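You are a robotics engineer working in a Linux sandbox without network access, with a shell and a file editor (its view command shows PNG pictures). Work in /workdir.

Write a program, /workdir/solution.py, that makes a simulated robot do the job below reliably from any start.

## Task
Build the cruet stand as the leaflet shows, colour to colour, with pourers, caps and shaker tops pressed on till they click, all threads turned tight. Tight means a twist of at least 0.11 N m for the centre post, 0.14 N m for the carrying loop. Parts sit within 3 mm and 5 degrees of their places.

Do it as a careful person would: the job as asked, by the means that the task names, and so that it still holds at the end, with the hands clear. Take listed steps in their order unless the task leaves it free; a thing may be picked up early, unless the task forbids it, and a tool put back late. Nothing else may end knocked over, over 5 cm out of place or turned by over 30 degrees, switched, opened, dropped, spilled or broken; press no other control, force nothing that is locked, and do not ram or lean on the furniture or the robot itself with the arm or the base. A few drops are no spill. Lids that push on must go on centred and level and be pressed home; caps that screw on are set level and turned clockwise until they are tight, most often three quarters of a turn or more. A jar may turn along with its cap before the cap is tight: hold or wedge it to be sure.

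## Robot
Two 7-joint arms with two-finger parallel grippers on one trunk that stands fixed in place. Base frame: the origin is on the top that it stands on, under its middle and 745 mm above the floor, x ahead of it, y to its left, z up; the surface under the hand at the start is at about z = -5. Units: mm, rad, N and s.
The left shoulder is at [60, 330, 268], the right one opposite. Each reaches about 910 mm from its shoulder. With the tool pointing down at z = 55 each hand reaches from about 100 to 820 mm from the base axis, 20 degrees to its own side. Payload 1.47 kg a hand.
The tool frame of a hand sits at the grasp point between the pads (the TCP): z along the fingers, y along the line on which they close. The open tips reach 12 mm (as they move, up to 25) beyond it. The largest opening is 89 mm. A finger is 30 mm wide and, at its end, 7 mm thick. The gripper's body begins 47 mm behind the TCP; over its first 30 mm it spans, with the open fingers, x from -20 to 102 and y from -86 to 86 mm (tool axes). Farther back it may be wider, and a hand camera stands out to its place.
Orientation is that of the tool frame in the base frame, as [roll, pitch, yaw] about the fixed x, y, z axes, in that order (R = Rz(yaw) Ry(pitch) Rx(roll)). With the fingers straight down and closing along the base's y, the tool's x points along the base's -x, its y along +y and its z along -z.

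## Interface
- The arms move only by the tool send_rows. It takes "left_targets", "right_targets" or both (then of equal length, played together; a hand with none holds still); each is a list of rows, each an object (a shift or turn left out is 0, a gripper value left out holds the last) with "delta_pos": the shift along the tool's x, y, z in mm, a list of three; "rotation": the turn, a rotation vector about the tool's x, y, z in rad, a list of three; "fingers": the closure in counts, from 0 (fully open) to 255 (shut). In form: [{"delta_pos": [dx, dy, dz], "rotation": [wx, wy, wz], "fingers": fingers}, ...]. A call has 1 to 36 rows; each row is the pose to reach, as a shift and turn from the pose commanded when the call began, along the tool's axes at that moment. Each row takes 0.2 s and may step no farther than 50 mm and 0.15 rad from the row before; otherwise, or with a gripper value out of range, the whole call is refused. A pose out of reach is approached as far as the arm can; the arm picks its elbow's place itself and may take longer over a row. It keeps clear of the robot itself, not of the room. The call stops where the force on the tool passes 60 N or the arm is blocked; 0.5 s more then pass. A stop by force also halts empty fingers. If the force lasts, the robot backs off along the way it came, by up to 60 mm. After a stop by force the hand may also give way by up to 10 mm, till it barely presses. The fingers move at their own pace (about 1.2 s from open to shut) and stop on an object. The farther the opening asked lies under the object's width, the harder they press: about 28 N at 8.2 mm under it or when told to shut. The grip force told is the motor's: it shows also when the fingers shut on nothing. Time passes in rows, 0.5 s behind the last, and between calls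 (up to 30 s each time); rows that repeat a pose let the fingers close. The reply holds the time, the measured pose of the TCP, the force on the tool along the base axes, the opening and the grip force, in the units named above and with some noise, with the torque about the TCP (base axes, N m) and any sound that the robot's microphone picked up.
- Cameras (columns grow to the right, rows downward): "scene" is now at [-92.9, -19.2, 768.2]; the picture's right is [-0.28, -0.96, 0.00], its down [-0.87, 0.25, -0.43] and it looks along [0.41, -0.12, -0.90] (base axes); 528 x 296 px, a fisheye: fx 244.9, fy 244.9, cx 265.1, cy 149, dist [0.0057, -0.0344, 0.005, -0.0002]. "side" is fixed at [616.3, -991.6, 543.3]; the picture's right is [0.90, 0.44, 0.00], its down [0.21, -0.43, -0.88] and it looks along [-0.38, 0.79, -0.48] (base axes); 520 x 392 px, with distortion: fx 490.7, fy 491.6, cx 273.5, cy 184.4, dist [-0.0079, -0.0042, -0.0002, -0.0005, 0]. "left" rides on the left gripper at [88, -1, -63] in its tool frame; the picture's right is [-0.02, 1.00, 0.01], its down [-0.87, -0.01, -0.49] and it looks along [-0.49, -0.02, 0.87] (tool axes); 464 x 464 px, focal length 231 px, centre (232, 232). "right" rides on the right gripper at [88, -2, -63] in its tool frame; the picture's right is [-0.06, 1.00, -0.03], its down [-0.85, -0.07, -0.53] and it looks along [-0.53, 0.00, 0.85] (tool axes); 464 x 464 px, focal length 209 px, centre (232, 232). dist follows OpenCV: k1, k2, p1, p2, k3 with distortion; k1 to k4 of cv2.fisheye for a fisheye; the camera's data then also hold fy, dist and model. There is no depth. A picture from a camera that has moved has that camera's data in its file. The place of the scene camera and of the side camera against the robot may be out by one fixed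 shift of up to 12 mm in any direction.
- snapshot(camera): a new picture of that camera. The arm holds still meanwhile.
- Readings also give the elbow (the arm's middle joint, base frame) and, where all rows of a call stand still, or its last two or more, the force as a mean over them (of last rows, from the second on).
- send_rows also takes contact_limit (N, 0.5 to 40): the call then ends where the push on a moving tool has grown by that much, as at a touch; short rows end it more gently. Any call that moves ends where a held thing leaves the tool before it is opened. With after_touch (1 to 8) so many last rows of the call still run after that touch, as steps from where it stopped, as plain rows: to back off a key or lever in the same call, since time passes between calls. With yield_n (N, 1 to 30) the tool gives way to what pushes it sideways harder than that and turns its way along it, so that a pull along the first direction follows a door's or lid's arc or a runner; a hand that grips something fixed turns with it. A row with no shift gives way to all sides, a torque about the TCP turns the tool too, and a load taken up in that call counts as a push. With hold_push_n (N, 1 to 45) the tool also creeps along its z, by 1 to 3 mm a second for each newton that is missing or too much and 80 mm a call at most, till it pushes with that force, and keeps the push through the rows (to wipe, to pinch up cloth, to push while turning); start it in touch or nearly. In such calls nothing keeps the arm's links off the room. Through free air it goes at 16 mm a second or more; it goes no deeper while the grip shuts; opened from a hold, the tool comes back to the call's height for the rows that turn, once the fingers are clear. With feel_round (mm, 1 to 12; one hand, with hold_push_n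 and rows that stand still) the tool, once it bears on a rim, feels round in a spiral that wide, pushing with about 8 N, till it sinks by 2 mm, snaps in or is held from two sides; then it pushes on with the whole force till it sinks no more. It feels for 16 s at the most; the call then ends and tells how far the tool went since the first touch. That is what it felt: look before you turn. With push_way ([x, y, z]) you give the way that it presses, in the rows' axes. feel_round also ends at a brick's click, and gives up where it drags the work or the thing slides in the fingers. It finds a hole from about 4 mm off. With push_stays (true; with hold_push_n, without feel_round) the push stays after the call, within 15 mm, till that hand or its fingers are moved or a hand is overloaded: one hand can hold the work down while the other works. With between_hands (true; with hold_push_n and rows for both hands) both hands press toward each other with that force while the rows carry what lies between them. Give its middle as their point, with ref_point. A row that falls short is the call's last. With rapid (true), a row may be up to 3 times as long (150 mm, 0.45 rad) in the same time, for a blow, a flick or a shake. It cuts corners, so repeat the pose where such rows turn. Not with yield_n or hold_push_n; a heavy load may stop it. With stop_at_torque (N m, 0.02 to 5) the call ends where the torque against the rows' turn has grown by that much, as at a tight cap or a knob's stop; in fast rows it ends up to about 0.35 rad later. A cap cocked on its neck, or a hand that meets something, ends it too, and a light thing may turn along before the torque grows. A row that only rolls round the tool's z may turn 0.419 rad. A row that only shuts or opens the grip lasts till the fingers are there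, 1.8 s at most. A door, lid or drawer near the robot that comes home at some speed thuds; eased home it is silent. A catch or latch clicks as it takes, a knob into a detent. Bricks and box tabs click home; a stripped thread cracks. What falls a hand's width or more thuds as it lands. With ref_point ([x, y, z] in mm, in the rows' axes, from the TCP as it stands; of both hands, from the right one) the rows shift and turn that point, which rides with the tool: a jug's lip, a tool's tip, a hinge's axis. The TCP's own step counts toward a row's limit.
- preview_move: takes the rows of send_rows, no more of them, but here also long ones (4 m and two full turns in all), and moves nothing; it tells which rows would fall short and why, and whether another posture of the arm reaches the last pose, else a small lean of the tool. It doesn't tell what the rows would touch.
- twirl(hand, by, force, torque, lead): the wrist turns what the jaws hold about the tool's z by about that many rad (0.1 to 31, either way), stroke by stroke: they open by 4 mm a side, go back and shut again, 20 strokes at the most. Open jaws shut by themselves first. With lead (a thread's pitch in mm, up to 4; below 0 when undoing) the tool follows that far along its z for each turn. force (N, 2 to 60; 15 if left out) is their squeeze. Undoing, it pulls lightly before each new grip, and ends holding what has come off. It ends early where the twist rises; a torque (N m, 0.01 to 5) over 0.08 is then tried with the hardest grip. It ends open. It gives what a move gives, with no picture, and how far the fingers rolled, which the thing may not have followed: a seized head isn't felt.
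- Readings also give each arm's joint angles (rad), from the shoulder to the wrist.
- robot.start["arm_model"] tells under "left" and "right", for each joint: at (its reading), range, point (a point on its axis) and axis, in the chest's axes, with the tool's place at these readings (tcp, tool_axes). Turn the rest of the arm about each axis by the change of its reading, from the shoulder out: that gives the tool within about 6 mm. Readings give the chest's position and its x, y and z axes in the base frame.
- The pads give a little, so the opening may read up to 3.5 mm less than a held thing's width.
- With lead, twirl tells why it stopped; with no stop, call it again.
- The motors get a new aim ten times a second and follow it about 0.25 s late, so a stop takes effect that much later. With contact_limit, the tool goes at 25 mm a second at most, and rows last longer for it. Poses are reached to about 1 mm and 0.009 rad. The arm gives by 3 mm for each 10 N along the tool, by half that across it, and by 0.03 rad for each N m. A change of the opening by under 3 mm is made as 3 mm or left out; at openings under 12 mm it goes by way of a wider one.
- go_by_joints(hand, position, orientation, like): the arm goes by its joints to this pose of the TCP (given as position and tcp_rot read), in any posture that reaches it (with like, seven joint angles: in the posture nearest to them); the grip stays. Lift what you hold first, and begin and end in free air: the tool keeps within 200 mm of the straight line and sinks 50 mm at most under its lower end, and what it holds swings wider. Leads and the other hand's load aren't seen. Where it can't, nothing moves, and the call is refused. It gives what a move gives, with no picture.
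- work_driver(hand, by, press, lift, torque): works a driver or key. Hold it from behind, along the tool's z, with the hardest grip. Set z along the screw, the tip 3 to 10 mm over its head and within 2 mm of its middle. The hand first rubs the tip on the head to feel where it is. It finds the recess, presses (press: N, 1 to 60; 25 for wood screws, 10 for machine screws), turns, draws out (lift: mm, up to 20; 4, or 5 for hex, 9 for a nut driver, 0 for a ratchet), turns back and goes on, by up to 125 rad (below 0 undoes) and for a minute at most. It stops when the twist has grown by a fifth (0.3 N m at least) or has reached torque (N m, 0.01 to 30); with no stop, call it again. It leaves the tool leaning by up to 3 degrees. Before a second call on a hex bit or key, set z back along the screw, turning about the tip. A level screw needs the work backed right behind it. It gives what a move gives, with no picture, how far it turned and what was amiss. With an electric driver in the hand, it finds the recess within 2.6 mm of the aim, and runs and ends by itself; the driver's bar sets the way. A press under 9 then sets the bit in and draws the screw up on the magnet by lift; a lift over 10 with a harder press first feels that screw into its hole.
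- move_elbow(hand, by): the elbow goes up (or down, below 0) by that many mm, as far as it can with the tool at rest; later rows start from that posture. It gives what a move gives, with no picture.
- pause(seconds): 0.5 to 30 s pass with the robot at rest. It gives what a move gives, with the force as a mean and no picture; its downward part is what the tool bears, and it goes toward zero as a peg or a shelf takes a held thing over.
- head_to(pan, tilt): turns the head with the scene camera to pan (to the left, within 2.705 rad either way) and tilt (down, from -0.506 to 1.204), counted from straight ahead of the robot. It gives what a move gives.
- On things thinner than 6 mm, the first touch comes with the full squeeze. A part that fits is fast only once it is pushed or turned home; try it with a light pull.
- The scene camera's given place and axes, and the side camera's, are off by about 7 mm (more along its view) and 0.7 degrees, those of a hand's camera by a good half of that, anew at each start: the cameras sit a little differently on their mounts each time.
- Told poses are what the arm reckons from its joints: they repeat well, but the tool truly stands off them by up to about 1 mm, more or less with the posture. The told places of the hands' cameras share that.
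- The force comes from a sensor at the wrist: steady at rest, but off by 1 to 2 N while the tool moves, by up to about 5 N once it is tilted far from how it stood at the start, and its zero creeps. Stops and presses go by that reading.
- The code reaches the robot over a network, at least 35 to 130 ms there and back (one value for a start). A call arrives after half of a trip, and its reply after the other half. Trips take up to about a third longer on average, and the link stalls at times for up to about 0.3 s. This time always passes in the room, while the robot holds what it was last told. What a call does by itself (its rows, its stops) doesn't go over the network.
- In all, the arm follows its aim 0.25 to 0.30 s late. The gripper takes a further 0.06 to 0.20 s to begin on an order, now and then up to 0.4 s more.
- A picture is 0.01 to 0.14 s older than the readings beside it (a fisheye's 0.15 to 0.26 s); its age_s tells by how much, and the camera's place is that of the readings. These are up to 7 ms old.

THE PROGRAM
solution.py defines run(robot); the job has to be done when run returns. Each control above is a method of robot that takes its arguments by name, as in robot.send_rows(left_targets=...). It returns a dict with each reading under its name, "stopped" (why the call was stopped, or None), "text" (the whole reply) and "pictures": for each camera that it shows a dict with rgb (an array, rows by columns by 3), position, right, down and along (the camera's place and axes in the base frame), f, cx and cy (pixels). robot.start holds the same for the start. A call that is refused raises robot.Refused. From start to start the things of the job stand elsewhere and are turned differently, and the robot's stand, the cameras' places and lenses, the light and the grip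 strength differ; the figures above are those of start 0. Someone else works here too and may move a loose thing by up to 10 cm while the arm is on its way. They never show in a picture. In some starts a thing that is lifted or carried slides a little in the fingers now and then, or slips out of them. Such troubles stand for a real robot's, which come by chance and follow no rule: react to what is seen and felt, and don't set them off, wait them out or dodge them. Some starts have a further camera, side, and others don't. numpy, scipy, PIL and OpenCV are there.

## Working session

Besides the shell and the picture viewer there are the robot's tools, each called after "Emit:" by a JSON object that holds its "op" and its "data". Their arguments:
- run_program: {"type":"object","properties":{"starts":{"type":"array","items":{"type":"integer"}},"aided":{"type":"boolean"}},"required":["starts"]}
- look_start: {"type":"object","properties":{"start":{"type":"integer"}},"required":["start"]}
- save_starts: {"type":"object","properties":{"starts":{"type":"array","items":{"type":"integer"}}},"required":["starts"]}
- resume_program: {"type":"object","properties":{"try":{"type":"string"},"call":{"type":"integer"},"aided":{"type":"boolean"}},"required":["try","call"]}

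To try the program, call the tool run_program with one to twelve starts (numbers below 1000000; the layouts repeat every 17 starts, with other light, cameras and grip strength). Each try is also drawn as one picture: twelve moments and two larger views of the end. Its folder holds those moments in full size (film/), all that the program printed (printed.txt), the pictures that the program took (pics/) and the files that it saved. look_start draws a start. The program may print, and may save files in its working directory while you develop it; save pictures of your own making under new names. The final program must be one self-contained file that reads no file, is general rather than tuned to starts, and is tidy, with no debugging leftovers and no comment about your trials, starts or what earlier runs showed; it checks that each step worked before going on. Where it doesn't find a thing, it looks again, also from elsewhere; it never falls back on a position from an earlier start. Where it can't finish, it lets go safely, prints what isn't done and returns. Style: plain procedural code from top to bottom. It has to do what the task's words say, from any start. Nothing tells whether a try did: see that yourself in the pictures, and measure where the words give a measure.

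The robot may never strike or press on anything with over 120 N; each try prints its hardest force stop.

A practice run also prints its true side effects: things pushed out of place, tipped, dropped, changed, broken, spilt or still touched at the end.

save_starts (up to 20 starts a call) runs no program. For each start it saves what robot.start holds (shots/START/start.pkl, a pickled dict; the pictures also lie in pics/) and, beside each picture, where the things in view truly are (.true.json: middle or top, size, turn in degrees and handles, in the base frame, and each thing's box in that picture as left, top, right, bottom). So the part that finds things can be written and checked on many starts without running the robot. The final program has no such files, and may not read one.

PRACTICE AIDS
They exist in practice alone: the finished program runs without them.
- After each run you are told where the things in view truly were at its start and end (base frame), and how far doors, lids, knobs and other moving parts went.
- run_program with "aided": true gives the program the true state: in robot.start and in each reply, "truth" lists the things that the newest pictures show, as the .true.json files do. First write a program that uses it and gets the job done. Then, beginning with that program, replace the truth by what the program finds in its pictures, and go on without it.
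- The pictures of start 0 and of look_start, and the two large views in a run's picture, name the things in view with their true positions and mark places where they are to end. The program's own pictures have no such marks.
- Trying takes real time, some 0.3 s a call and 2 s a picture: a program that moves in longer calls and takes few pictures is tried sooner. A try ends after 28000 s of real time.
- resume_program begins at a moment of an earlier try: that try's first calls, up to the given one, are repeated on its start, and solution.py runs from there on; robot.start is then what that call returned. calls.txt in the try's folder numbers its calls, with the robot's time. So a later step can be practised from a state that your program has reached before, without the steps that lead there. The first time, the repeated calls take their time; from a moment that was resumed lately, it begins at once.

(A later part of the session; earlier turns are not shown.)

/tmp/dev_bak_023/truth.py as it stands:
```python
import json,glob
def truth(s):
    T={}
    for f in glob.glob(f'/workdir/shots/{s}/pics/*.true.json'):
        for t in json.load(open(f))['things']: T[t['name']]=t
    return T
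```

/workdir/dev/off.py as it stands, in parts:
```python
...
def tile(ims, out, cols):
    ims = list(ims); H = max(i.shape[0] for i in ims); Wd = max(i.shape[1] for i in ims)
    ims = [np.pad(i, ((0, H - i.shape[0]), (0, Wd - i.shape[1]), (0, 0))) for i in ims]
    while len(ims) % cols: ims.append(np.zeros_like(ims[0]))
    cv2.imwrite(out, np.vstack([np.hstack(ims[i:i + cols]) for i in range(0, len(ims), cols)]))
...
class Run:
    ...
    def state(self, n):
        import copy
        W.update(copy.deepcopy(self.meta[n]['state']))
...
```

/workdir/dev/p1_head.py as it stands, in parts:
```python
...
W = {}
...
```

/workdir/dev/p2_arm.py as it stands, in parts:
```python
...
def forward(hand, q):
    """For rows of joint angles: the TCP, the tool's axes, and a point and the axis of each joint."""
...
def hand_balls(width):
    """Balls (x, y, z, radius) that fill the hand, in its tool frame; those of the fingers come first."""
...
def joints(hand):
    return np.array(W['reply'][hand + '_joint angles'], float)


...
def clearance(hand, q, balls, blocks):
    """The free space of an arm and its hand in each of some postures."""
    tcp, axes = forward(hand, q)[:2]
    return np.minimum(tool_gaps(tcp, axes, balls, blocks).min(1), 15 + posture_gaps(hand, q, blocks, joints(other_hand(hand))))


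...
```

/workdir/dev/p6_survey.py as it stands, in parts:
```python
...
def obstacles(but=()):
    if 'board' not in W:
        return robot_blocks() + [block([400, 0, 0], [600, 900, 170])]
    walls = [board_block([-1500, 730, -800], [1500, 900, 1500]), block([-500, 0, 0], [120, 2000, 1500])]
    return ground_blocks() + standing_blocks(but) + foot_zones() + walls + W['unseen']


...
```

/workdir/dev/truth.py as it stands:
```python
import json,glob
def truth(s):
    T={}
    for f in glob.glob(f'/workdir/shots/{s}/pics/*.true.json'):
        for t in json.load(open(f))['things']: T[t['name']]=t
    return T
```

```bash
cd /workdir/dev; cat p5_parts.py p6_survey.py
```

```text
# ---------------------------------------------------------------- the parts

# The wells, counterclockwise round the base. The first lies 30 degrees left of the board's x.
COLOURS = ('blue', 'black', 'orange', 'green', 'yellow', 'red')
CRUETS, SHAKERS = ('black', 'yellow', 'blue', 'red'), ('orange', 'green')
WELLS = {colour: 60 * heading(np.radians(30 + 60 * k)) for k, colour in enumerate(COLOURS)}
BOTTLES, SMALL = ('cruet', 'shaker'), ('pourer', 'cap', 'top')
LYING, OVER = np.pi / 2, np.pi

# Each kind stands on z = 0 of its own frame. middle: the height of the point that it is sought by;
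# rests: its tilt, and that point's height over the ground, in the ways that it can rest;
# paint: the radius and the heights at which it shows its colour; period: the turn after which it looks the same.
KINDS = dict(
    base=dict(shape=[tube(0, 25.4, 0.6, at=WELLS[colour] - 0.6 * UP) for colour in HUES], middle=0, period=2 * np.pi),
    plate=dict(shape=[tube(6.5, 14, 12)] + [tube(21.5, 25.5, 3.5, at=at) for at in WELLS.values()],
               radius=85.5, height=12, middle=6, rests=[(0, 14), (0, 7)], period=np.pi / 3, bulk=[(85.5, 0, 4), (14, 4, 12)]),
    cruet=dict(shape=[solid([(0, 0), (19.7, 0), (19.7, 74), (10.5, 88), (10.5, 102), (7.5, 102), (7.5, 88), (0, 88)])],
               radius=20, height=102, middle=70, rests=[(0, 70), (LYING, 20)], paint=(20, 40, 58),
               bulk=[(20, 0, 77), (15.5, 77, 85), (10.5, 85, 102)]),
    shaker=dict(shape=[solid([(0, 0), (20, 0), (20, 67), (17.5, 70), (17.5, 78), (13.5, 78), (13.5, 68), (0, 68)])],
                radius=20, height=78, middle=65, rests=[(0, 65), (LYING, 20)], paint=(20, 38, 57)),
    top=dict(shape=[solid([(0, 9), (18, 9), (18, 0), (21.3, 0), (21.3, 11), (18.5, 13), (0, 13)])],
             radius=21.3, height=13, middle=6.5, rests=[(0, 6.5), (LYING, 21.3), (OVER, 6.5)], paint=(12, 13, 13)),
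    loop=dict(shape=[tube(0, 13, 14), solid([(18 + 2.4 * np.cos(a), 2.4 + 2.4 * np.sin(a)) for a in np.arange(8) * np.pi / 4],
                                           at=(-2.4, 0, 34.5), axis=(1, 0, 0))],
              radius=20.5, height=55, middle=17, rests=[(1.81, 11.2), (0, 17)], period=np.pi, bulk=[(13, 0, 19), (20.5, 19, 55)]),
    post=dict(shape=[solid([(0, 0), (13.5, 0), (13.5, 4), (9, 4), (9, 33), (6, 33), (6, 133), (3, 133), (3, 143), (0, 143)])],
              radius=13.5, height=143, middle=30, rests=[(0, 30), (1.63, 11.7)], bulk=[(13.5, 0, 4), (9, 4, 33), (6, 33, 143)]),
    sleeve=dict(shape=[tube(6.7, 11.5, 89)], radius=11.5, height=89, middle=80, rests=[(0, 80), (LYING, 11.5)]),
    pourer=dict(shape=[solid([(0, 0), (6, 0), (7, 2), (7, 10), (12.3, 10), (12.3, 20), (3.7, 20), (3.7, 31), (2.3, 39), (0, 39)])],
                radius=12.3, height=39, middle=15, rests=[(LYING, 12.3), (0, 15), (2.056, 13.2), (1.01, 13.1)],
                paint=(10, 14, 16), bulk=[(7, 0, 10), (12.3, 10, 20), (4, 20, 39)]),
    cap=dict(shape=[solid([(0, 19), (4.2, 19), (4.2, 2.5), (6.2, 0), (9.1, 0), (9.35, 21.3), (7.8, 22.8), (0, 22.8)])],
             radius=9.5, height=23, middle=11.5, rests=[(LYING, 9.5), (0, 11.5), (OVER, 11.5)], paint=(8, 8, 15)))

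PARTS = ['post', 'plate', 'sleeve', 'loop'] + [f'{colour} {kind}' for kind, colours in (
    ('shaker', SHAKERS), ('cruet', CRUETS), ('pourer', CRUETS), ('cap', CRUETS), ('top', SHAKERS)) for colour in colours]


def kind_of(name):
    return name.split()[-1]


def colour_of(name):
    return name.split()[0]


def middle_of(name):
    part = W['parts'][name]
    return part['p'] + KINDS[kind_of(name)]['middle'] * part['R'][:, 2]


def part_blocks(name):
    part, kind = W['parts'][name], KINDS[kind_of(name)]
    return [block(part['p'] + (low + high) / 2 * part['R'][:, 2], [0, 0, (high - low) / 2], radius, part['R'])
            for radius, low, high in kind.get('bulk', [(kind['radius'], 0, kind['height'])])]


def part_balls(name):
    """Balls round a part, in its own frame."""
    kind = KINDS[kind_of(name)]
    if name == 'plate':
        return np.array([[*(r * heading(a) + 4 * UP), 12] for r in (40, 76) for a in np.arange(0, 6.2, 17 / r)])
    return np.array([[0, 0, z, kind['radius'] + 2] for z in np.linspace(6, kind['height'] - 6, int(kind['height'] / 12))])


# ---------------------------------------------------------------- the board

BOARD_TOP, BOARD_THICKNESS = -16.6, 8.0


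def on_board(X):
    """Points given in the board's frame, whose origin is the base's middle at the height of the wells' rims."""
    p, R = W['board']
    return np.asarray(X, float) @ R.T + p


def board_block(low, high, radius=0.0):
    low, high = np.array(low, float), np.array(high, float)
    return block(on_board((low + high) / 2 + BOARD_TOP * UP), (high - low) / 2, radius, W['board'][1])


def ground(X):
    """The points of the board or of the table under X."""
    top = W['board'][0][2] + BOARD_TOP
    X = X * [1, 1, 0] + top * UP
    return X - BOARD_THICKNESS * UP * (block_distance(board_block([-132, -451, -8], [234, 451, 0]), X) > 0.5)[..., None]


def grid(middle, half_x, half_y, step):
    x, y = (np.arange(-(half // step), half // step + 1) * step for half in (half_x, half_y))
    return np.stack(np.meshgrid(x, y, 0.0, indexing='ij'), -1)[:, :, 0] + middle


# ---------------------------------------------------------------- finding parts in pictures

@lru_cache(maxsize=None)
def sketch(kind, toward):
    """Some points of a kind's outline as seen from a direction, and second ones a little along its edges."""
    X, T, outer = outline(KINDS[kind]['shape'], KINDS[kind]['middle'] * UP + 280 * unit(toward))
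    order = np.r_[np.arange(len(X)), np.flatnonzero(outer)]
    pick = order[np.linspace(0, len(order) - 1, 40 if kind in SMALL else 70).astype(int)]
    return np.stack([X[pick], X[pick] + 0.3 * T[pick]])


def match(kind, middles, R, views):
    """How well a kind's outline lies on the views' edges, for many places of its middle."""
    total, weight = np.zeros(len(middles)), np.full(len(middles), 0.1)
    for view in views:
        toward = (camera(view)[0] - middles) @ R
        worth = sample(np.maximum(view['clear'], kind in ('base', 'plate')), project(view, middles))
        worth = worth * np.minimum(250 ** 2 / (toward ** 2).sum(1), 2)
        near = worth > 0.25
        if not near.any():
            continue
        toward, spin = unit(toward[near]), 1.0
        if 'period' not in KINDS[kind]:
            spin = np.exp(1j * bearing(toward.T))[:, None, None]
            toward = np.c_[np.hypot(toward[:, 0], toward[:, 1]), 0 * toward[:, 1], toward[:, 2]]
        steps = np.round(toward * (4 if 'period' in KINDS[kind] else 16))
        _, first, which = np.unique(steps @ [1, 40, 1600], return_index=True, return_inverse=True)
        X = np.stack([sketch(kind, tuple(steps[i])) for i in first])[which]
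        flat = (X[..., 0] + 1j * X[..., 1]) * spin
        X = np.stack([flat.real, flat.imag, X[..., 2] - KINDS[kind]['middle']], -1)
        pixels = project(view, (X.reshape(-1, 3) @ R.T).reshape(X.shape) + middles[near, None, None])
        dx, dy = np.moveaxis(pixels[:, 1] - pixels[:, 0], -1, 0)
        (cosine, sine), clear = np.moveaxis(sample(view['edges'], pixels[:, 0]), -1, 0), sample(view['clear'], pixels[:, 0])
        total[near] -= worth[near] * (clear * (cosine * (dx * dx - dy * dy) + sine * 2 * dx * dy) / (dx * dx + dy * dy + 1e-12)).mean(1)
        weight[near] += worth[near] * clear.mean(1)
    return total / weight


def promise(name, X, views):
    """How much the views suggest a part's middle at each point, by colour or by a wealth of edges."""
    total, weight = 0, 0.3
    for view in views:
        pixels = project(view, X)
        worth = sample(view['clear'], pixels) * np.minimum(400 ** 2 / ((X - camera(view)[0]) ** 2).sum(1), 3)
        if kind_of(name) in SMALL:
            cue = cv2.GaussianBlur(likeness(view['albedo'], colour_of(name)), (0, 0), 2.5) * np.sqrt(view['corners'] + 0.01)
        elif kind_of(name) in BOTTLES:
            cue = cv2.GaussianBlur(np.minimum(view['albedo'].min(2), 0.8), (0, 0), 4)
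        else:
            cue = view['corners']
        total, weight = total + worth * np.sqrt(sample(cue, pixels).clip(0)), weight + worth
    return total / weight


def tint(kind, p, R, views):
    """The colour of a part in a pose, with 1 for white."""
    radius, low, high = KINDS[kind]['paint']
    total, weight = np.full(3, 1e-4), 1e-4
    for view in views:
        toward = camera(view)[0] - p - high * R[:, 2]
        side = unit(toward) - (unit(toward) @ R[:, 2]) * R[:, 2]
        ring = p + radius * np.array([turn(R[:, 2], a) @ unit(side) for a in np.linspace(-0.9, 0.9, 7)])
        pixels = project(view, ring + np.linspace(low, high, 7)[:, None, None] * R[:, 2])
        worth, colours = 1e5 * sample(view['clear'], pixels).min() / (toward @ toward), sample(view['albedo'], pixels)
        if kind in BOTTLES:
            # A label is judged against the white body under it, and by its darker parts, which bear no print.
            below = project(view, ring + 24 * R[:, 2])
            colours = (colours / (sample(view['albedo'], below) + 0.01)).reshape(-1, 3)
            colours = colours[np.argsort(colours.min(1))[:25]]
            worth *= (side @ side) ** 2 * sample(view['clear'], below).min()
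        total, weight = total + worth * np.median(colours.reshape(-1, 3), 0), weight + worth
    return total / weight


def label_colour(kind, rgb):
    """The colour, of those that a kind of bottle has, that is nearest to a label's."""
    hue, saturation, value = cv2.cvtColor(np.float32([[rgb]]), cv2.COLOR_RGB2HSV)[0, 0]
    if kind == 'cruet' and value < 0.58:
        return 'black'
    colours = SHAKERS if kind == 'shaker' else CRUETS[1:]
    return min(colours, key=lambda colour: abs(wrap(np.radians(hue - HUES[colour][0])))) if saturation > 0.15 else None


def outline_merit(kind, p, R, views):
    return match(kind, p[None] + KINDS[kind]['middle'] * R[:, 2], R, views)[0]


def merit(name, p, R, views):
    """How well the views show a part in a pose, by its outline and its colour."""
    kind, share = kind_of(name), 1.0
    if 'paint' in KINDS[kind]:
        rgb = tint(kind, p, R, views)
        share = 0.4 + 0.6 * min(1, 2 * likeness(rgb, colour_of(name)))
        if kind in BOTTLES and label_colour(kind, rgb) == colour_of(name):
            share = max(share, 0.88)
    return share * outline_merit(kind, p, R, views)


def best_poses(name, middles, axes, views, count):
    """The distinct poses, of all with these middles and axes, in which a part matches best: (merit, p, R)."""
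    kind, best = kind_of(name), []
    scores = np.array([match(kind, middles, R, views) for R in axes])
    while len(best) < count and scores.max() > -1:
        k, i = np.unravel_index(scores.argmax(), scores.shape)
        p = middles[i] - KINDS[kind]['middle'] * axes[k][:, 2]
        best.append((merit(name, p, axes[k], views), p, axes[k]))
        scores[:, np.linalg.norm(middles - middles[i], axis=1) < 18] = -1
    return best


def likely_middles(name, middles, views):
    """Those of many points that are worth matching: for a small part the ones round the peaks of its promise."""
    worth, near = promise(name, middles, views), []
    order = np.argsort(-worth)
    if kind_of(name) not in SMALL:
        return middles[order[:1500]]
    middles = left = middles[order[:4000]]
    while len(left) and len(near) < 16:
        near.append(middles[np.linalg.norm(middles - left[0], axis=1) < 9])
        left = left[np.linalg.norm(left - left[0], axis=1) > 15]
    return np.vstack(near)


def search(name, places, views, count=3, lift=0):
    """The poses in which a part matches best, resting lift over the ground at any of the places: (merit, p, R), best first."""
    kind, info, found = kind_of(name), KINDS[kind_of(name)], []
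    views = [without_cloth(view) for view in views] if kind in SMALL else views
    for tilt, height in info['rests']:
        middles = ground(places) + (height + lift) * UP
        middles = likely_middles(name, middles, views) if len(middles) > 400 else middles
        period = 2 * np.pi if np.sin(tilt) > 0.3 else info.get('period', 0.01)
        step = 8 / max(info['radius'], info['middle'], info['height'] - info['middle'], 24)
        axes = [turn(UP, yaw) @ turn([0, 1, 0], tilt) for yaw in np.linspace(0, period, int(period / step) + 1, endpoint=False)]
        for _, p, R in best_poses(name, middles, axes, views, count):
            near = grid(p + info['middle'] * R[:, 2], 2.4, 2.4, 1.2).reshape(-1, 3)
            found += best_poses(name, near, [turn(UP, k * step / 3) @ R for k in (0, 1, -1)[:len(axes)]], views, 1)
        found.sort(key=lambda f: -f[0])
        if info['height'] > 50 and found[0][0] > 0.4:
            break
    return found[:count]


def block_balls(b):
    """Points whose hull is a block."""
    ring = np.array([heading(a) for a in np.arange(0.2, 6.28, 0.39)])
    X = np.vstack([np.sign(ring) * b['half'] + b['radius'] * ring + z * UP for z in (-b['half'][2], b['half'][2])])
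    return np.c_[X @ b['axes'].T + b['middle'], np.full(len(X), 2.0)]


def without(views, blocks):
    """Copies of the views in which the blocks are masked out."""
    views = [dict(view, clear=view['clear'].copy()) for view in views]
    for view in views:
        for b in blocks:
            cover(view, view['clear'], block_balls(b))
    return views


def without_cloth(view):
    """A copy of a view in which a pale cloth is masked out, since its rim may hang over a small part."""
    away, (red, green, _) = np.ones_like(view['clear']), cv2.split(view['rgb'])
    for b in W['cloths']:
        cover(view, away, block_balls(dict(b, radius=55)))
    if away.all():
        return view
    pale = (away == 0) & (red > 0.85 * green) & (green > 0.55 * np.percentile(green[away == 0], 90))
    core = cv2.erode(cv2.medianBlur(np.uint8(pale), 5), np.ones((13, 13)))
    return dict(view, clear=view['clear'] * (1 - cv2.dilate(core, np.ones((13, 13)))))


# ---------------------------------------------------------------- what stands around

def ground_blocks():
    """The table and the board, with the board's nests, pegs and strips."""
    blocks = [board_block([-900, -900, -100], [900, 900, -BOARD_THICKNESS]), board_block([-132, -451, -20], [234, 451, 0]),
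              board_block([62, 289, 0], [218, 301, 8]), board_block([115, 199, 0], [165, 211, 8])]
    blocks += [board_block([x, y, 0], [x, y, 9], 13) for x, y in ((-75, 255), (-75, 190), (-70, -270), (-70, -335))]
    return blocks + [board_block([x, y, 0], [x, y, 15], 5) for x, y in ((55, -145), (140, 265))]


def standing_blocks(but=()):
    """All that stands on the table or beside it, but for some parts."""
    held = [grip['name'] for grip in W['held'].values()]
    parts = [b for name in W['parts'] if name not in but and name not in held for b in part_blocks(name)]
    return robot_blocks() + W['fixtures'] + W['cloths'] * ('cloth' not in but) + [block(W['base'][0] - 10 * UP, [0, 0, 10], 92)] + parts


def obstacles(but=()):
    if 'board' not in W:
        return robot_blocks() + [block([400, 0, 0], [600, 900, 170])]
    walls = [board_block([-1500, 730, -800], [1500, 900, 1500]), block([-500, 0, 0], [120, 2000, 1500])]
    return ground_blocks() + standing_blocks(but) + foot_zones() + walls + W['unseen']


def held_balls(hand):
    if hand not in W['held']:
        return np.zeros((0, 4))
    grip = W['held'][hand]
    balls = part_balls(grip['name'])
    return np.c_[balls[:, :3] @ grip['R'].T + grip['p'], balls[:, 3]]


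# ---------------------------------------------------------------- looking

CAMERA_AT, CAMERA_RAY = np.array([88.0, 0, -63]), np.array([-np.sin(0.35), 0, np.cos(0.35)])


def nearer_hand(X):
    return 'left' if X[1] > 0 else 'right'


def look(hand, target, distance, wish, but=()):
    """A view of a point from about a distance, or None. wish(way to the camera, tool axes) rates the poses."""
    if not park(other_hand(hand)):
        return None
    R = np.array([tool_axes(yaw, tilt) for tilt in (-0.75, -0.55, -0.35, -0.15, 0.1, 0.35, 0.7, 0.95, 1.15)
                  for yaw in np.arange(12) * np.pi / 6] * 3)
    farther = np.repeat([1, 1.25, 1.6], len(R) // 3)
    way = -R @ CAMERA_RAY
    p = target + distance * farther[:, None] * way - R @ CAMERA_AT
    blocks = obstacles()
    gap = tool_gaps(p, R, np.vstack([hand_balls(89), held_balls(hand), [45, 0, -30, 30], [0, 0, -15, 25]]), blocks).min(1)
    sight = gaps(target + way[:, None] * np.linspace(25, distance, 14)[:, None], np.zeros(14), standing_blocks(but)).min(1)
    cost = wish(way, R) + 5 * (farther - 1) + 0.3 * np.clip(12 - sight, 0, 16) + np.where(gap > 18, 0, np.inf)
    for some in np.array_split(np.argsort(cost)[:np.isfinite(cost).sum()], [30, 100]):
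        if len(some):
            q, strain = find_postures(hand, p[some, None], R[some, None], blocks, joints(hand))
            total = cost[some] + strain + 0.4 * np.abs(q - joints(hand)).max(1)
            for k in np.argsort(total)[:3]:
                if np.isfinite(total[k]) and travel(hand, q[k]):
                    set_opening(hand, opening(hand) if hand in W['held'] else 89)
                    return snap(hand)
    return None


def look_round(hand, target, distance, count, but=(), slant=0.6, views=()):
    """Adds views of a point, each from a new direction, slant off the vertical."""
    views = list(views)
    for _ in range(count):
        had = [unit(camera(view)[0] - target) for view in views]
        view = look(hand, target, distance, lambda way, R: 8 * (np.arccos(way[:, 2].clip(0, 1)) - slant) ** 2
                    + sum(12 * np.maximum(way @ other - 0.6, 0) for other in had), but)
        views += [view] if view else []
    return views


# ---------------------------------------------------------------- the survey

RIMS = KINDS['base']['shape']


def blend(X, views, cue):
    """The mean over the views of a cue (a function of a view's pixels) at each point."""
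    total, weight = 0, 0.3
    for view in views:
        pixels = project(view, X)
        clear = sample(view['clear'], pixels)
        total, weight = total + clear * cue(sample(view['rgb'], pixels) / (2 * np.median(view['rgb'][::8, ::8]))), weight + clear
    return total / weight


def find_base(views):
    """The base's rough pose, from the colours of its wells: (score, p, R)."""
    X, best = grid([380, 0, 18], 400, 600, 4), (0, None, None)
    maps = {colour: blend(X, views, lambda rgb: likeness(rgb, colour)) for colour in HUES}
    spots = {colour: cv2.GaussianBlur(m, (0, 0), 3) - cv2.GaussianBlur(m, (0, 0), 9) for colour, m in maps.items()}
    for yaw in np.arange(0, 6.28, 0.08):
        R = turn(UP, yaw)
        score = sum(np.sqrt(np.roll(spots[c], -np.round(R @ WELLS[c] / 4)[:2].astype(int), (0, 1)).clip(0)) for c in HUES)
        if score.max() > best[0]:
            best = (score.max(), X.reshape(-1, 3)[score.argmax()], R)
    return best


def calibrate():
    """Finds the base, and from many views of it how each camera sits on its hand. Gives those views."""
    views, score = [], 0
    for roll in (1.5, 0.0, -1.5):
        for hand, inward in zip(HANDS, (-roll, roll)) if score < 2.4 else ():
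            q = np.r_[W['park'][hand][:6], inward]
            if travel(hand, q) or park(other_hand(hand)) and travel(hand, q):
                views.append(snap(hand))
                score, p, R = find_base(views)
    log('base', score, p)  # DEV
    if score < 1.8:
        return []
    W['board'] = W['base'] = fit(RIMS, p, R, views, [20, 20, 3, 1e-4, 1e-4, 0.3], 0.1, 1, (5, 4, 3, 2))[:2]
    W['unseen'] = [board_block([-250, -700, 0], [400, 700, 150]), board_block([325, -350, 0], [600, 350, 265])]
    choose_parks(p[1])
    for hand in HANDS:
        ahead = bearing(p - W['arm'][hand]['point'][0])
        for yaw, tilt, distance in ((2.1, -0.35, 250), (0.5, -0.35, 250), (0.3, 0.95, 330), (-1.0, 0.35, 270), (-2.1, -0.35, 250)):
            wanted = tool_axes(ahead + yaw, tilt)
            view = look(hand, W['base'][0], distance, lambda way, R: 6 * (3 - (R * wanted).sum((1, 2))))
            views += [view] if view else []
    p, R, share = fit(RIMS, *W['base'], views, [20, 20, 10, 1e-4, 1e-4, 0.3], 0.1, 1, (9, 7, 5, 3, 2, 1.5, 1.5))
    log('calibrated', p, np.degrees(bearing(R[:, 0])), share, *[W['mount'][h] * [1, 1, 1, 200, 200, 200] for h in HANDS])  # DEV
    W['board'] = W['base'] = (p, R)
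    return views if share > 0.3 else []


def find_fixtures(views):
    """The leaflet, which leans back behind the board, and any pale cloth on the table."""
    slope, foot = turn([0, 1, 0], -np.radians(60)), np.array([243, 0, BOARD_TOP - BOARD_THICKNESS])
    sheet = on_board(grid([70, 0, 0], 60, 480, 4) @ slope.T + foot)
    pale = blend(sheet, views, lambda rgb: rgb.min(-1) / (rgb.max(-1) + 0.01) * np.minimum(rgb.min(-1), 0.6)).mean(0)
    y = 4 * np.convolve(pale, np.ones(105), 'same').argmax() - 480
    W['fixtures'] = [block(on_board(slope @ [155, y, -10] + foot), [155, 214, 13], 0, W['board'][1] @ slope),
                     board_block([250, y - 214, -8], [450, y + 214, -4]), board_block([380, y - 135, -8], [450, y + 135, 200])]
    places = grid([50, -30, BOARD_TOP + 10], 330, 650, 8)
    pale = blend(on_board(places), without(views, standing_blocks()), lambda rgb: (rgb[..., 1] > 0.58) & (rgb[..., 0] > 0.92 * rgb[..., 1]))
    pale = (cv2.blur(np.float32(pale), (7, 7)) > 0.75) & (ground(on_board(places))[..., 2] < W['board'][0][2] + BOARD_TOP - 1)
    count, labels = cv2.connectedComponents(pale.astype(np.uint8))
    for X in (places[labels == label] for label in range(1, count)):
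        if len(X) > 25:
            W['cloths'].append(board_block([*X.min(0)[:2], -8], [*X.max(0)[:2], 25]))
            log('pale', X.min(0), X.max(0))  # DEV
    log('leaflet', y)  # DEV


def free_places(places, but=()):
    places = places.reshape(-1, 3)
    for b in standing_blocks(but):
        places = places[block_distance(b, ground(places) + 10 * UP) > 4]
    return places


def find_parts(places, views):
    """Looks for the parts over the places. The plain ones are taken first; what is found is no false match for the next."""
    for least in (0.38, 0.1):
        for kind in ('plate', 'shaker', 'cruet', 'top', 'cap', 'pourer', 'loop', 'post', 'sleeve'):
            for name in (name for name in PARTS if kind_of(name) == kind and name not in W['parts']):
                found = search(name, free_places(places), without(views, standing_blocks()), 6 if kind in BOTTLES else 4)
                score, p, R = found[0]
                log('found', name, score, p, R[:, 2], [round(float(f[0]), 2) for f in found[1:]])  # DEV
                if score > least:
                    W['parts'][name] = dict(p=p, R=R)


def scan_table(slant=0.0):
    """Views of the whole table, from above or, with a slant, from its left or right."""
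    views = []
    for x, y in ((150, -220), (170, -450), (-110, -470), (-150, -200), (-150, 200), (-110, 450), (150, 450), (150, 220)):
        target = on_board([x, y, BOARD_TOP])
        for hand in (nearer_hand(target), other_hand(nearer_hand(target))):
            view = look(hand, target, 290, lambda way, R: 20 * (1 - way @ unit([abs(slant) / 3, slant, 1])))
            if view:
                views.append(view)
                break
    return views


def table_places():
    return on_board(grid([40, -20, 0], 340, 640, 3.5))


def survey():
    views = calibrate()
    if not views:
        return False
    views += scan_table()
    W['board'] = W['base'] = fit(RIMS, *W['base'], views, [20, 20, 10, 1e-4, 1e-4, 0.3], 0.1, 1, (2, 1.5, 1.5))[:2]
    log('calibrated', W['base'][0], *[W['mount'][h] * [1, 1, 1, 200, 200, 200] for h in HANDS])  # DEV
    find_fixtures(views)
    find_parts(table_places(), views[2:])
    W['unseen'] = []
    for hand in (other_hand(nearer_hand(W['base'][0])), nearer_hand(W['base'][0])):
        views += look_round(hand, W['base'][0], 140, 2)
    W['board'] = W['base'] = fit(RIMS, *W['base'], without(views, [b for name in W['parts'] for b in part_blocks(name)]), [20, 20, 10, 1e-4, 1e-4, 0.3], 0.1, 1, (3, 2, 1.5, 1.5))[:2]
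    log('calibrated', W['base'][0], *[W['mount'][h] * [1, 1, 1, 200, 200, 200] for h in HANDS])  # DEV
    return True
```

```bash
cd /workdir/dev; sed -n 178,215p ../runs/038_start146/log.txt | cut -c1-260
```

```text
[255.6 443] grip plate ('left', 0, 0.0, 0.0, 0.9, 3.4)
[255.6 443] still there plate 0.64
[257.9 444]    . left [400.9  56.3  33.5] e [-0.28  0.39  0.11] F [-0.1  0.2 -0.2] T [-0.03 -0.02  0.01] w 40.8 0.1
[259.3 447]    . left [400.9  56.3  34.5] e [-0.28  0.39  1.11] F [0.  0.2 0.2] T [-0.03  0.    0.01] w 27.1 28.2
[261.4 449]    . left [401.6  56.5  73.3] e [ 0.42  0.59 -0.33] F [ 0.  -0.2 -0.6] T [0.02 0.02 0.  ] w 27.1 27.4
[261.4 450]    snap 36 left
[261.4 450] in hand plate 0.0 0.51
[263.1 452]    . left [350.6 -91.1 260.6] e [-0.5 -0.6  0.6] F [ 0.   0.1 -0.7] T [0.   0.03 0.  ] w 27.1 28.2
[264.2 453]    . left [ 311.6 -151.2  195.7] e [ 0.04 -0.32 -0.81] F [ 0.2  0.3 -1. ] T [-0.01  0.07  0.  ] w 27.1 27.7
[264.2 454]    snap 37 left
[264.2 454] in hand plate -0.5 0.59
[265.1 455]    . left [ 311.7 -150.9  196.7] e [ 0.14 -0.02  0.19] F [ 0.   0.1 -0.6] T [0.01 0.01 0.01] w 26.9 28.1
[272.7 465]    . left [ 311.8 -151.3   72.7] e [ 0.24 -0.42  6.19] F [-0.7  0.5  0.9] T [-0.01 -0.08  0.01] w 26.9 27.9 stopped in row 35 (left hand): the force on the tool changed by as much as was asked; the commanded pose now lies on the row's line, as far 
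[273.8 467]    . left [ 311.8 -151.4   72.7] e [ 0.24 -0.52  6.19] F [-0.2  0.5  0.5] T [-0.04 -0.02  0.  ] w 26.9 28.0 stopped in row 3 (left hand): the force on the tool changed by as much as was asked; the commanded pose now lies on the row's line, as far a
[273.8 467] poke 0 0 0.19 [0. 0. 0.]
[275.0 468]    . left [ 311.9 -151.4   72.4] e [ 0.1  0.  -0.3] F [-0.2  0.1 -0.7] T [0.02 0.   0.01] w 37.7 0.1
[275.8 469]    . left [ 311.8 -151.    75.3] e [ 0.   0.4 -0.4] F [-0.3  0.4 -0.8] T [-0.04 -0.02  0.  ] w 37.7 0.0
[276.8 470]    . left [ 311.2 -151.2  110.3] e [-0.47  0.16 -0.4 ] F [ 0.   0.6 -0.6] T [-0.06  0.01  0.  ] w 37.7 0.1
[278.8 476]    . left [464.3  76.9 170.7] e [ 0.36  0.24 -0.63] F [-0.2  0.   0.2] T [ 0.   -0.05  0.01] w 37.2 0.1
[280.7 479]    . left [ 361.5 -182.6  181.3] e [-0.45 -0.78 -0.09] F [ 0.2 -0.2 -0.1] T [ 0.02  0.02 -0.01] w 37.2 0.1
[282.3 480]    . left [ 362.3 -181.9  180.5] e [ 0.35 -0.08 -0.89] F [-0.1  0.   0.3] T [ 0.01 -0.03  0.01] w 88.8 0.0
[282.3 480]    snap 38 left
[285.6 483]    . left [ 328.5 -215.5  181.1] e [ 0.12 -0.11 -0.29] F [-0.5  0.3 -0.3] T [-0.04 -0.08 -0.02] w 88.8 0.1
[285.6 483]    snap 39 left
[285.6 483] base 0.47 [143.82 148.06   0.12] 19.13
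[285.6 484] plate 0.37 [ 0.06  0.49 30.3 ] -35.82
[285.6 485] INSPECT plate 0.4 [ 0.35  0.85 -0.1 ] 0.18 [38, 39]
[285.6 485] == sleeve 0
[285.6 485] grip sleeve ('right', 0, 0.0, 0.0, 0.7, 2.3) [ 0.27  0.13  0.03  2.18 -0.01  0.83  0.05]
[290.4 488]    . left [340.2 330.1 449.7] e [ 0.1   0.24 -0.3 ] F [-0.2  0.5 -0.1] T [-0.07 -0.03  0.  ] w 88.8 0.0
[292.0 490]    . right [ 491.9 -198.   175.2] e [-0.34  0.52 -0.29] F [-0.4 -0.5  0.1] T [ 0.08 -0.07 -0.02] w 88.8 0.1
[292.0 490]    snap 40 right
[294.9 492]    . right [ 509.7 -187.7  177.7] e [ 0.38 -0.23  0.11] F [-0.1  1.7 -0.1] T [-0.21  0.01 -0.02] w 88.8 0.1
[294.9 492]    snap 41 right
[294.9 495] measured sleeve 0.0 0.22 0.0 [ 521.67 -186.59    5.42] [-0.  0.  1.] [12.27  2.11  1.19] [40, 41]
[298.2 496]    . right [ 509.3 -207.3  166.5] e [-0.02 -0.    0.39] F [-0.4  0.7 -0.2] T [-0.1  -0.04 -0.02] w 88.8 0.1
[298.2 497]    snap 42 right
[301.7 499]    . right [ 518.4 -172.1  166.2] e [-0.24  0.42  0.09] F [-0.4 -0.4  0. ] T [ 0.03 -0.07 -0.02] w 88.8 0.0
```

```bash
cd /workdir/dev; grep -h "refused" ../runs/038*/log.txt | cut -c1-420
```

```text
[1119.1 1435] refused right [ 1.29 -0.98  0.76  2.56  0.04  1.86  2.16] [ 1.6  -0.63 -1.44  2.81 -0.39  1.19 -2.44] it found no way there; nothing moved
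[1162.6 1494] refused right [ 1.25 -1.02  0.78  2.56  0.05  1.86  2.12] [ 1.06 -0.69  1.39  2.88  0.41  1.19  2.37] it found no way there; nothing moved
[660.8 928] refused left [ 0.98  0.94  0.32  0.55 -0.26  1.67 -1.59] [ 0.89  1.18  0.25  0.67 -0.36  0.98 -2.8 ] it found no way there; nothing moved
[1235.4 1531] refused left [ 0.25 -0.67  1.1   2.94  0.7   1.09  2.72] [ 0.88 -0.22  0.28  2.82  0.12  1.29  0.01] it found no way there; nothing moved
[1235.4 1531] refused left [ 0.55 -0.66  1.09  2.95  0.63  1.04  2.54] [ 0.88 -0.22  0.28  2.82  0.12  1.29  0.01] it found no way there; nothing moved
[1129.0 1456] refused right [ 0.04 -0.91  0.99  2.77 -2.44 -1.13 -1.67] [ 0.07 -0.8   0.73  2.55 -1.87 -0.36 -1.09] it found no way there; nothing moved
[582.1 896] refused right [ 0.77 -1.28 -0.67  3.05  1.92 -0.57 -0.33] [ 0.01 -0.71 -0.38  2.79  0.97  0.27 -0.14] it found no way there; nothing moved
[591.4 908] refused right [ 0.21 -0.53 -0.05  2.41 -2.12 -0.69 -1.04] [ 0.17 -0.45 -0.06  2.44 -1.41 -0.14 -0.84] it found no way there; nothing moved
[591.4 908] refused right [ 0.09 -0.59  0.04  2.44 -2.08 -0.7  -0.97] [ 0.17 -0.45 -0.06  2.44 -1.41 -0.14 -0.84] it found no way there; nothing moved
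[1576.0 1994] refused right [ 1.44 -1.28 -0.03  2.78 -0.34  1.81 -1.13] [ 0.18 -0.61 -0.28  2.71 -0.19  1.03 -0.88] it found no way there; nothing moved
[1579.7 1999] refused right [ 0.12 -1.1   0.44  2.76 -1.72 -0.17 -0.04] [ 0.39 -1.27  0.2   3.08 -0.68  0.84 -0.49] it found no way there; nothing moved
[1168.3 1497] refused left [ 0.46 -0.54  1.11  2.98  0.78  0.7   2.38] [ 0.21 -0.56  0.57  2.44  0.4   1.25  1.78] it found no way there; nothing moved
[1375.4 1712] refused left [-0.02 -0.44  0.2   2.5  -1.89 -0.35 -0.8 ] [ 0.48 -0.24  0.21  2.58 -1.    0.58 -0.42] it found no way there; nothing moved
[1438.2 1791] refused left [-0.4  -0.68  0.43  2.65 -1.98 -0.5   0.3 ] [-0.47 -0.48  0.23  2.64 -1.23 -0.04  0.37] it found no way there; nothing moved
[1438.2 1792] refused left [-0.46 -0.69  0.5   2.62 -1.97 -0.52  0.44] [-0.47 -0.48  0.23  2.64 -1.23 -0.04  0.37] it found no way there; nothing moved
[1474.6 1828] refused left [-0.44 -0.61  0.5   2.54 -2.03 -0.47  0.23] [-0.47 -0.34  0.29  2.44 -1.34  0.04  0.1 ] it found no way there; nothing moved
[1474.6 1828] refused left [-0.49 -0.61  0.57  2.51 -2.03 -0.49  0.37] [-0.47 -0.34  0.29  2.44 -1.34  0.04  0.1 ] it found no way there; nothing moved
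[1510.9 1863] refused left [-0.47 -0.64  0.5   2.58 -1.97 -0.5   0.4 ] [-0.56 -0.38  0.31  2.51 -1.21 -0.03  0.46] it found no way there; nothing moved
[1510.9 1863] refused left [-0.53 -0.64  0.57  2.55 -1.96 -0.52  0.54] [-0.56 -0.38  0.31  2.51 -1.21 -0.03  0.46] it found no way there; nothing moved
[1522.0 1876] refused left [ 0.56 -0.5   0.02  2.51  2.09 -0.57  0.88] [ 0.14 -0.3   0.02  2.44  1.37 -0.02  0.56] it found no way there; nothing moved
[1531.7 1887] refused left [-0.57 -0.66  0.7   2.47 -1.93 -0.62  0.65] [-0.52 -0.45  0.45  2.44 -1.16 -0.15  0.44] it found no way there; nothing moved
```

```bash
cd /workdir/dev; cat off.py; cat devlog.py; sed -n 465,482p ../runs/038_start146/calls.txt | cut -c1-420
```

```text
# offline harness: loads the program's parts and replays saved pictures
import pickle, glob, os, sys, time
os.chdir('/workdir/dev')
for _f in ['p1_head.py', 'p2_arm.py'] + sorted(glob.glob('p[3-9]*.py')):
    exec(compile(open(_f).read(), _f, 'exec'))
from truth import truth
np.set_printoptions(suppress=True, linewidth=220, precision=2)
def log(*a): print(*[round(float(x), 2) if isinstance(x, (float, np.floating)) else x for x in a])
def log_reply(*a): pass
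def keep(*a, **k): pass
class Fake:
    def snapshot(self, camera): return {'pictures': {camera: self.pic}}
def boot(s):
    r = Fake(); r.start = pickle.load(open(f'/workdir/shots/{s}/start.pkl', 'rb')); begin(r)
def old_view(f):
    p = pickle.load(open(f, 'rb')); W['robot'].pic = p; rep = dict(W['reply']); W['reply'] = rep
    for h in HANDS:
        if 'q' in p:
            tcp, axes = forward(h, p['q'][h])[:2]
            rep[h + '_joint angles'] = p['q'][h]; rep[h + '_position'] = tcp[0]; rep[h + '_tcp_rot'] = Rot.from_matrix(axes[0]).as_euler('xyz')
    h = p['cam']
    rep[h + '_position'] = p['tcp']; rep[h + '_tcp_rot'] = Rot.from_matrix(p['R']).as_euler('xyz'); rep[h + '_width'] = p.get('width', 88.8)
    return snap(h)
def tile(ims, out, cols):
    ims = list(ims); H = max(i.shape[0] for i in ims); Wd = max(i.shape[1] for i in ims)
    ims = [np.pad(i, ((0, H - i.shape[0]), (0, Wd - i.shape[1]), (0, 0))) for i in ims]
    while len(ims) % cols: ims.append(np.zeros_like(ims[0]))
    cv2.imwrite(out, np.vstack([np.hstack(ims[i:i + cols]) for i in range(0, len(ims), cols)]))
def u8(im, g=1.0): return np.ascontiguousarray(np.clip(im[..., ::-1] * g, 0, 255).astype(np.uint8))
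def overlay(shape, p, R, views, size=240, gain=1.4, margin=1.25):
    ims = []
    for v in views:
        X, T, outer = outline(shape, (camera(v)[0] - p) @ R); px = project(v, X @ R.T + p); c = (px.max(0) + px.min(0)) / 2
        s = size / max(30, np.ptp(px, axis=0).max() * margin)
        M = np.array([[s, 0, size / 2 - c[0] * s], [0, s, size / 2 - c[1] * s]])
        im = cv2.warpAffine(u8(v['rgb'], gain), M, (size, size), flags=cv2.INTER_CUBIC)
        for q, ou in zip(px * s + M[:, 2], outer): cv2.circle(im, tuple(np.round(q * 4).astype(int)), 3, (0, 255, 0) if ou else (255, 0, 255), -1, cv2.LINE_AA, 2)
        ims.append(np.ascontiguousarray(im[::-1, ::-1]))
    return ims
def cal0():
    W['mount']['right']=np.array([-0.84,2.08,1.18,.9,.16,.23])/[1,1,1,200,200,200];W['mount']['left']=np.array([-2.38,2.57,2.52,2.05,-1.01,-1.03])/[1,1,1,200,200,200]
    W['board']=(np.array([285.7,-157.2,19.9]),turn(UP,np.radians(3.5)))
TN={'post':'centre post','plate':'ring plate','sleeve':'wooden sleeve','loop':'carrying loop','black cruet':'soy cruet','blue cruet':'vinegar cruet','red cruet':'chilli cruet','yellow cruet':'sesame cruet','green shaker':'pepper shaker','orange shaker':'spice shaker'}
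def terr(T,name,p,R):
    t=T.get(TN.get(name,name.replace(' cap',' spout cap')))
    return np.nan if t is None else np.linalg.norm((p+KINDS[kind_of(name)]['height']/2*R[:,2]-t['centre'])[:2])
class Run:
    def __init__(self, d):
        self.d = d = d if '/' in d else sorted(glob.glob(f'/workdir/runs/{d}' if '_' in d else f'/workdir/runs/*_start{d}'))[-1]
        self.s = int(d.split('start')[-1].split('_')[0]); self.meta = [None]
        with open(d + '/views.pkl', 'rb') as f:
            while True:
                try: self.meta.append(pickle.load(f))
                except EOFError: break
        pics = sorted(glob.glob(d + '/pics/*_left.png') + glob.glob(d + '/pics/*_right.png'), key=lambda f: int(os.path.basename(f).split('_')[0]))
        self.pics = [None] + pics[-(len(self.meta) - 1):]
        boot(self.s if os.path.exists(f'/workdir/shots/{self.s}/start.pkl') else 0)
    def state(self, n):
        import copy
        W.update(copy.deepcopy(self.meta[n]['state']))
    def view(self, n):
        m = self.meta[n]; keepr = W['reply']; W['reply'] = m['state']['reply']
        W['robot'].pic = dict(m['picture'], rgb=cv2.imread(self.pics[n])[:, :, ::-1]); v = snap(m['hand']); W['reply'] = keepr; v['n'] = n
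        return v
    def views(self, ns): return [self.view(n) for n in ns]


import time as _time, sys as _sys, pickle as _pickle, copy as _copy  # DEV
np.set_printoptions(suppress=True, linewidth=250, precision=2)  # DEV
_LOG = {'n': 0, 't0': _time.time()}  # DEV


def log(*a):  # DEV
    if 'f' not in _LOG:  # DEV
        _LOG['f'] = open('log.txt', 'w')  # DEV
    a = [round(float(x), 2) if isinstance(x, (float, np.floating)) else x for x in a]  # DEV
    print('[%.1f %d]' % (W.get('reply', {}).get('t', 0), _time.time() - _LOG['t0']), *a, file=_LOG['f'], flush=True)  # DEV


def log_reply(hand, r, aim):  # DEV
    skip = ('t:', 'left_', 'right_', 'chest', 'head ', 'stops so far', 'left joints allow', 'right joints allow')  # DEV
    p, R = tool_pose(hand)  # DEV
    log('   .', hand, p, 'e', None if aim is None else p - aim[0], 'F', force(hand), 'T', np.array(r[hand + '_wrist_torque']), 'w', opening(hand), r[hand + '_grip_force'], *[l for l in r['text'].split('\n') if not l.startswith(skip)])  # DEV


def keep(view, picture, truth=None):  # DEV
    _LOG['n'] += 1  # DEV
    view['n'] = _LOG['n']  # DEV
    state = {k: W[k] for k in W if k not in ('robot', 'reply', 'arm', 'views')}  # DEV
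    state['reply'] = {k: v for k, v in W['reply'].items() if k not in ('pictures', 'text', 'arm_model')}  # DEV
    with open('views.pkl', 'ab') as f:  # DEV
        _pickle.dump(dict(hand=view['hand'], picture={k: v for k, v in picture.items() if k != 'rgb'}, state=state, truth=truth), f)  # DEV
    log('   snap', _LOG['n'], view['hand'])  # DEV
465 840.1 s go_by_joints
466 840.1 s snapshot
467 842.6 s go_by_joints
468 844.2 s go_by_joints
469 844.3 s snapshot
470 845.7 s go_by_joints
471 847.4 s go_by_joints
472 847.4 s snapshot
473 851.0 s go_by_joints
474 851.0 s snapshot
475 854.5 s go_by_joints
476 854.6 s snapshot
477 857.0 s go_by_joints
478 857.0 s snapshot
479 858.3 s go_by_joints
480 858.4 s snapshot
481 860.9 s go_by_joints
482 860.9 s snapshot
```

```bash
cd /workdir/dev; cat > d14.py <<'E'
from off import *
r=Run('038_start146'); r.state(38)
tr=W['trail']['left']
for q in tr: print(q, forward('left',q)[0], Rot.from_matrix(forward('left',q)[1][0]).as_euler('xyz'))
print(W['parts']['post'], W['parts']['plate'], W['base'])
blocks=obstacles(); balls=hand_balls(37.7)
for a,b in ((tr[1],tr[0]),(tr[0],joints('left'))):
    q=np.linspace(a,b,int(np.abs(a-b).max()/0.04)+4)
    print(clearance('left',q,balls,blocks)); print(np.linalg.norm(np.diff(forward('left',q)[0],axis=0),axis=1))
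    q=np.linspace(a,b,100)
    print(clearance('left',q,balls,blocks))
for n in (37,38,39): print([(t['name'],t.get('middle',t.get('top'))) for t in r.meta[n]['truth'] if 'post' in t['name'] or 'plate' in t['name']])
E
python d14.py
```

```text
[0.49 0.18 0.04 1.97 0.07 1.12 0.49] [[464.16  77.55 170.59]] [-3.14  0.15  0.  ]
[ 0.89  0.38  0.21  1.9  -0.1   0.87  0.17] [[ 310.93 -151.32  110.59]] [ 3.14  0.   -0.98]
[ 0.69  0.13  0.3   1.8  -0.04  1.23  0.41] [[350.92 -91.13 261.06]] [-3.14  0.   -0.58]
[ 0.58  0.15  0.09  2.35 -0.03  0.64  1.07] [[401.49  55.52  73.66]] [-3.14 -0.    0.37]
[ 0.76  0.14  0.06  2.07 -0.39  1.07 -1.06] [[428.09  37.95 165.91]] [-3.14  0.35 -2.09]
[0.46 0.18 0.07 1.97 0.07 1.12 0.5 ] [[463.71  76.89 171.35]] [-3.14  0.15 -0.  ]
{'p': array([ 340.33, -194.06,   16.35]), 'R': array([[ 0.76,  0.65,  0.  ],
       [-0.65,  0.76,  0.  ],
       [ 0.  , -0.  ,  1.  ]])} {'p': array([ 340.94, -194.66,   51.72]), 'R': array([[ 0.56,  0.83, -0.  ],
       [-0.83,  0.56,  0.  ],
       [ 0.  ,  0.  ,  1.  ]])} (array([ 340.67, -194.11,   21.23]), array([[ 1.  , -0.07, -0.  ],
       [ 0.07,  1.  , -0.  ],
       [ 0.  , -0.  ,  1.  ]]))
[14.78 15.5  17.2  29.89 38.85 40.   40.   40.   40.   40.   40.   40.   40.   40.  ]
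[23.97 23.65 23.33 23.01 22.68 22.35 22.02 21.68 21.35 21.01 20.67 20.33 19.99]
[14.78 14.6  14.45 14.67 15.24 16.15 15.64 15.45 15.6  16.1  16.5  15.93 15.69 15.79 16.23 16.98 18.04 19.36 20.93 22.72 24.7  26.84 29.13 29.96 30.56 31.36 32.36 33.54 34.89 36.39 38.04 39.83 40.   40.   40.   40.
 40.   40.   40.   40.   40.   40.   40.   40.   40.   40.   40.   40.   40.   40.   40.   40.   40.   40.   40.   40.   40.   40.   40.   40.   40.   40.   40.   40.   40.   40.   40.   40.   40.   40.   40.   40.
 40.   40.   40.   40.   40.   40.   40.   40.   40.   40.   40.   40.   40.   40.   40.   40.   40.   40.   40.   40.   40.   40.   40.   40.   40.   40.   40.   40.  ]
[40.   40.   40.   40.   40.   40.   40.   40.   40.   40.   40.   40.   40.   40.   40.   40.   40.   40.   40.   40.   30.69 21.64 15.53 14.41]
[11.73 11.79 11.85 11.91 11.96 12.02 12.07 12.13 12.18 12.23 12.28 12.32 12.37 12.41 12.45 12.49 12.53 12.56 12.6  12.63 12.66 12.69 12.72]
[40.   40.   40.   40.   40.   40.   40.   40.   40.   40.   40.   40.   40.   40.   40.   40.   40.   40.   40.   40.   40.   40.   40.   40.   40.   40.   40.   40.   40.   40.   40.   40.   40.   40.   40.   40.
 40.   40.   40.   40.   40.   40.   40.   40.   40.   40.   40.   40.   40.   40.   40.   40.   40.   40.   40.   40.   40.   40.   40.   40.   40.   40.   40.   40.   40.   40.   40.   40.   40.   40.   40.   40.
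 40.   40.   40.   40.   40.   40.   40.   40.   40.   40.   40.   38.07 35.62 33.22 30.89 28.62 26.43 24.34 22.37 20.55 18.89 17.44 16.22 15.27 14.62 14.3  14.31 14.41]
[('ring plate', None), ('centre post', None)]
[('ring plate', None), ('centre post', None)]
[('ring plate', None), ('centre post', None)]
```

```bash
cd /workdir/dev; cat > d14.py <<'E'
from off import *
r=Run('038_start146'); r.state(38)
for n in (35,36,37,38,39,40): print(n,[t for t in r.meta[n]['truth'] if 'post' in t['name'] or 'plate' in t['name']])
tile([cv2.imread(r.pics[n])[::-1,::-1] for n in (37,38,39)],'/tmp/m.png',3)
E
python d14.py
```

```text
35 [{'name': 'ring plate', 'centre': [449.0, 75.0, 17.0], 'size': [171.0, 153.0, 12.0], 'yaw': 111.0, 'tilt': 0, 'foot_top_z': [11.0, 23.0]}, {'name': 'centre post', 'centre': [340.0, -194.0, 87.0], 'size': [28.0, 27.0, 143.0], 'yaw': 56.0, 'tilt': 0, 'foot_top_z': [15.0, 158.0]}]
36 [{'name': 'ring plate', 'centre': [450.0, 75.0, 56.0], 'size': [171.0, 153.0, 12.0], 'yaw': 111.0, 'tilt': 0, 'foot_top_z': [49.0, 62.0]}, {'name': 'centre post', 'centre': [340.0, -194.0, 87.0], 'size': [28.0, 27.0, 143.0], 'yaw': 56.0, 'tilt': 0, 'foot_top_z': [15.0, 158.0]}]
37 [{'name': 'ring plate', 'centre': [341.0, -194.0, 178.0], 'size': [171.0, 153.0, 12.0], 'yaw': 34.0, 'tilt': 0, 'foot_top_z': [172.0, 185.0]}, {'name': 'centre post', 'centre': [340.0, -194.0, 87.0], 'size': [28.0, 27.0, 143.0], 'yaw': 56.0, 'tilt': 0, 'foot_top_z': [15.0, 158.0]}]
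38 [{'name': 'ring plate', 'centre': [485.0, -45.0, 55.0], 'size': [171.0, 153.0, 12.0], 'yaw': 54.0, 'tilt': 0, 'foot_top_z': [49.0, 61.0]}, {'name': 'centre post', 'centre': [485.0, -45.0, 87.0], 'size': [28.0, 27.0, 143.0], 'yaw': 71.0, 'tilt': 0, 'foot_top_z': [15.0, 158.0]}]
39 [{'name': 'ring plate', 'centre': [485.0, -45.0, 55.0], 'size': [171.0, 153.0, 12.0], 'yaw': 54.0, 'tilt': 0, 'foot_top_z': [49.0, 61.0]}, {'name': 'centre post', 'centre': [485.0, -45.0, 87.0], 'size': [28.0, 27.0, 143.0], 'yaw': 71.0, 'tilt': 0, 'foot_top_z': [15.0, 158.0]}]
40 [{'name': 'ring plate', 'centre': [485.0, -45.0, 55.0], 'size': [171.0, 153.0, 12.0], 'yaw': 54.0, 'tilt': 0, 'foot_top_z': [49.0, 61.0]}, {'name': 'centre post', 'centre': [485.0, -45.0, 87.0], 'size': [28.0, 27.0, 143.0], 'yaw': 71.0, 'tilt': 0, 'foot_top_z': [15.0, 158.0]}]
```

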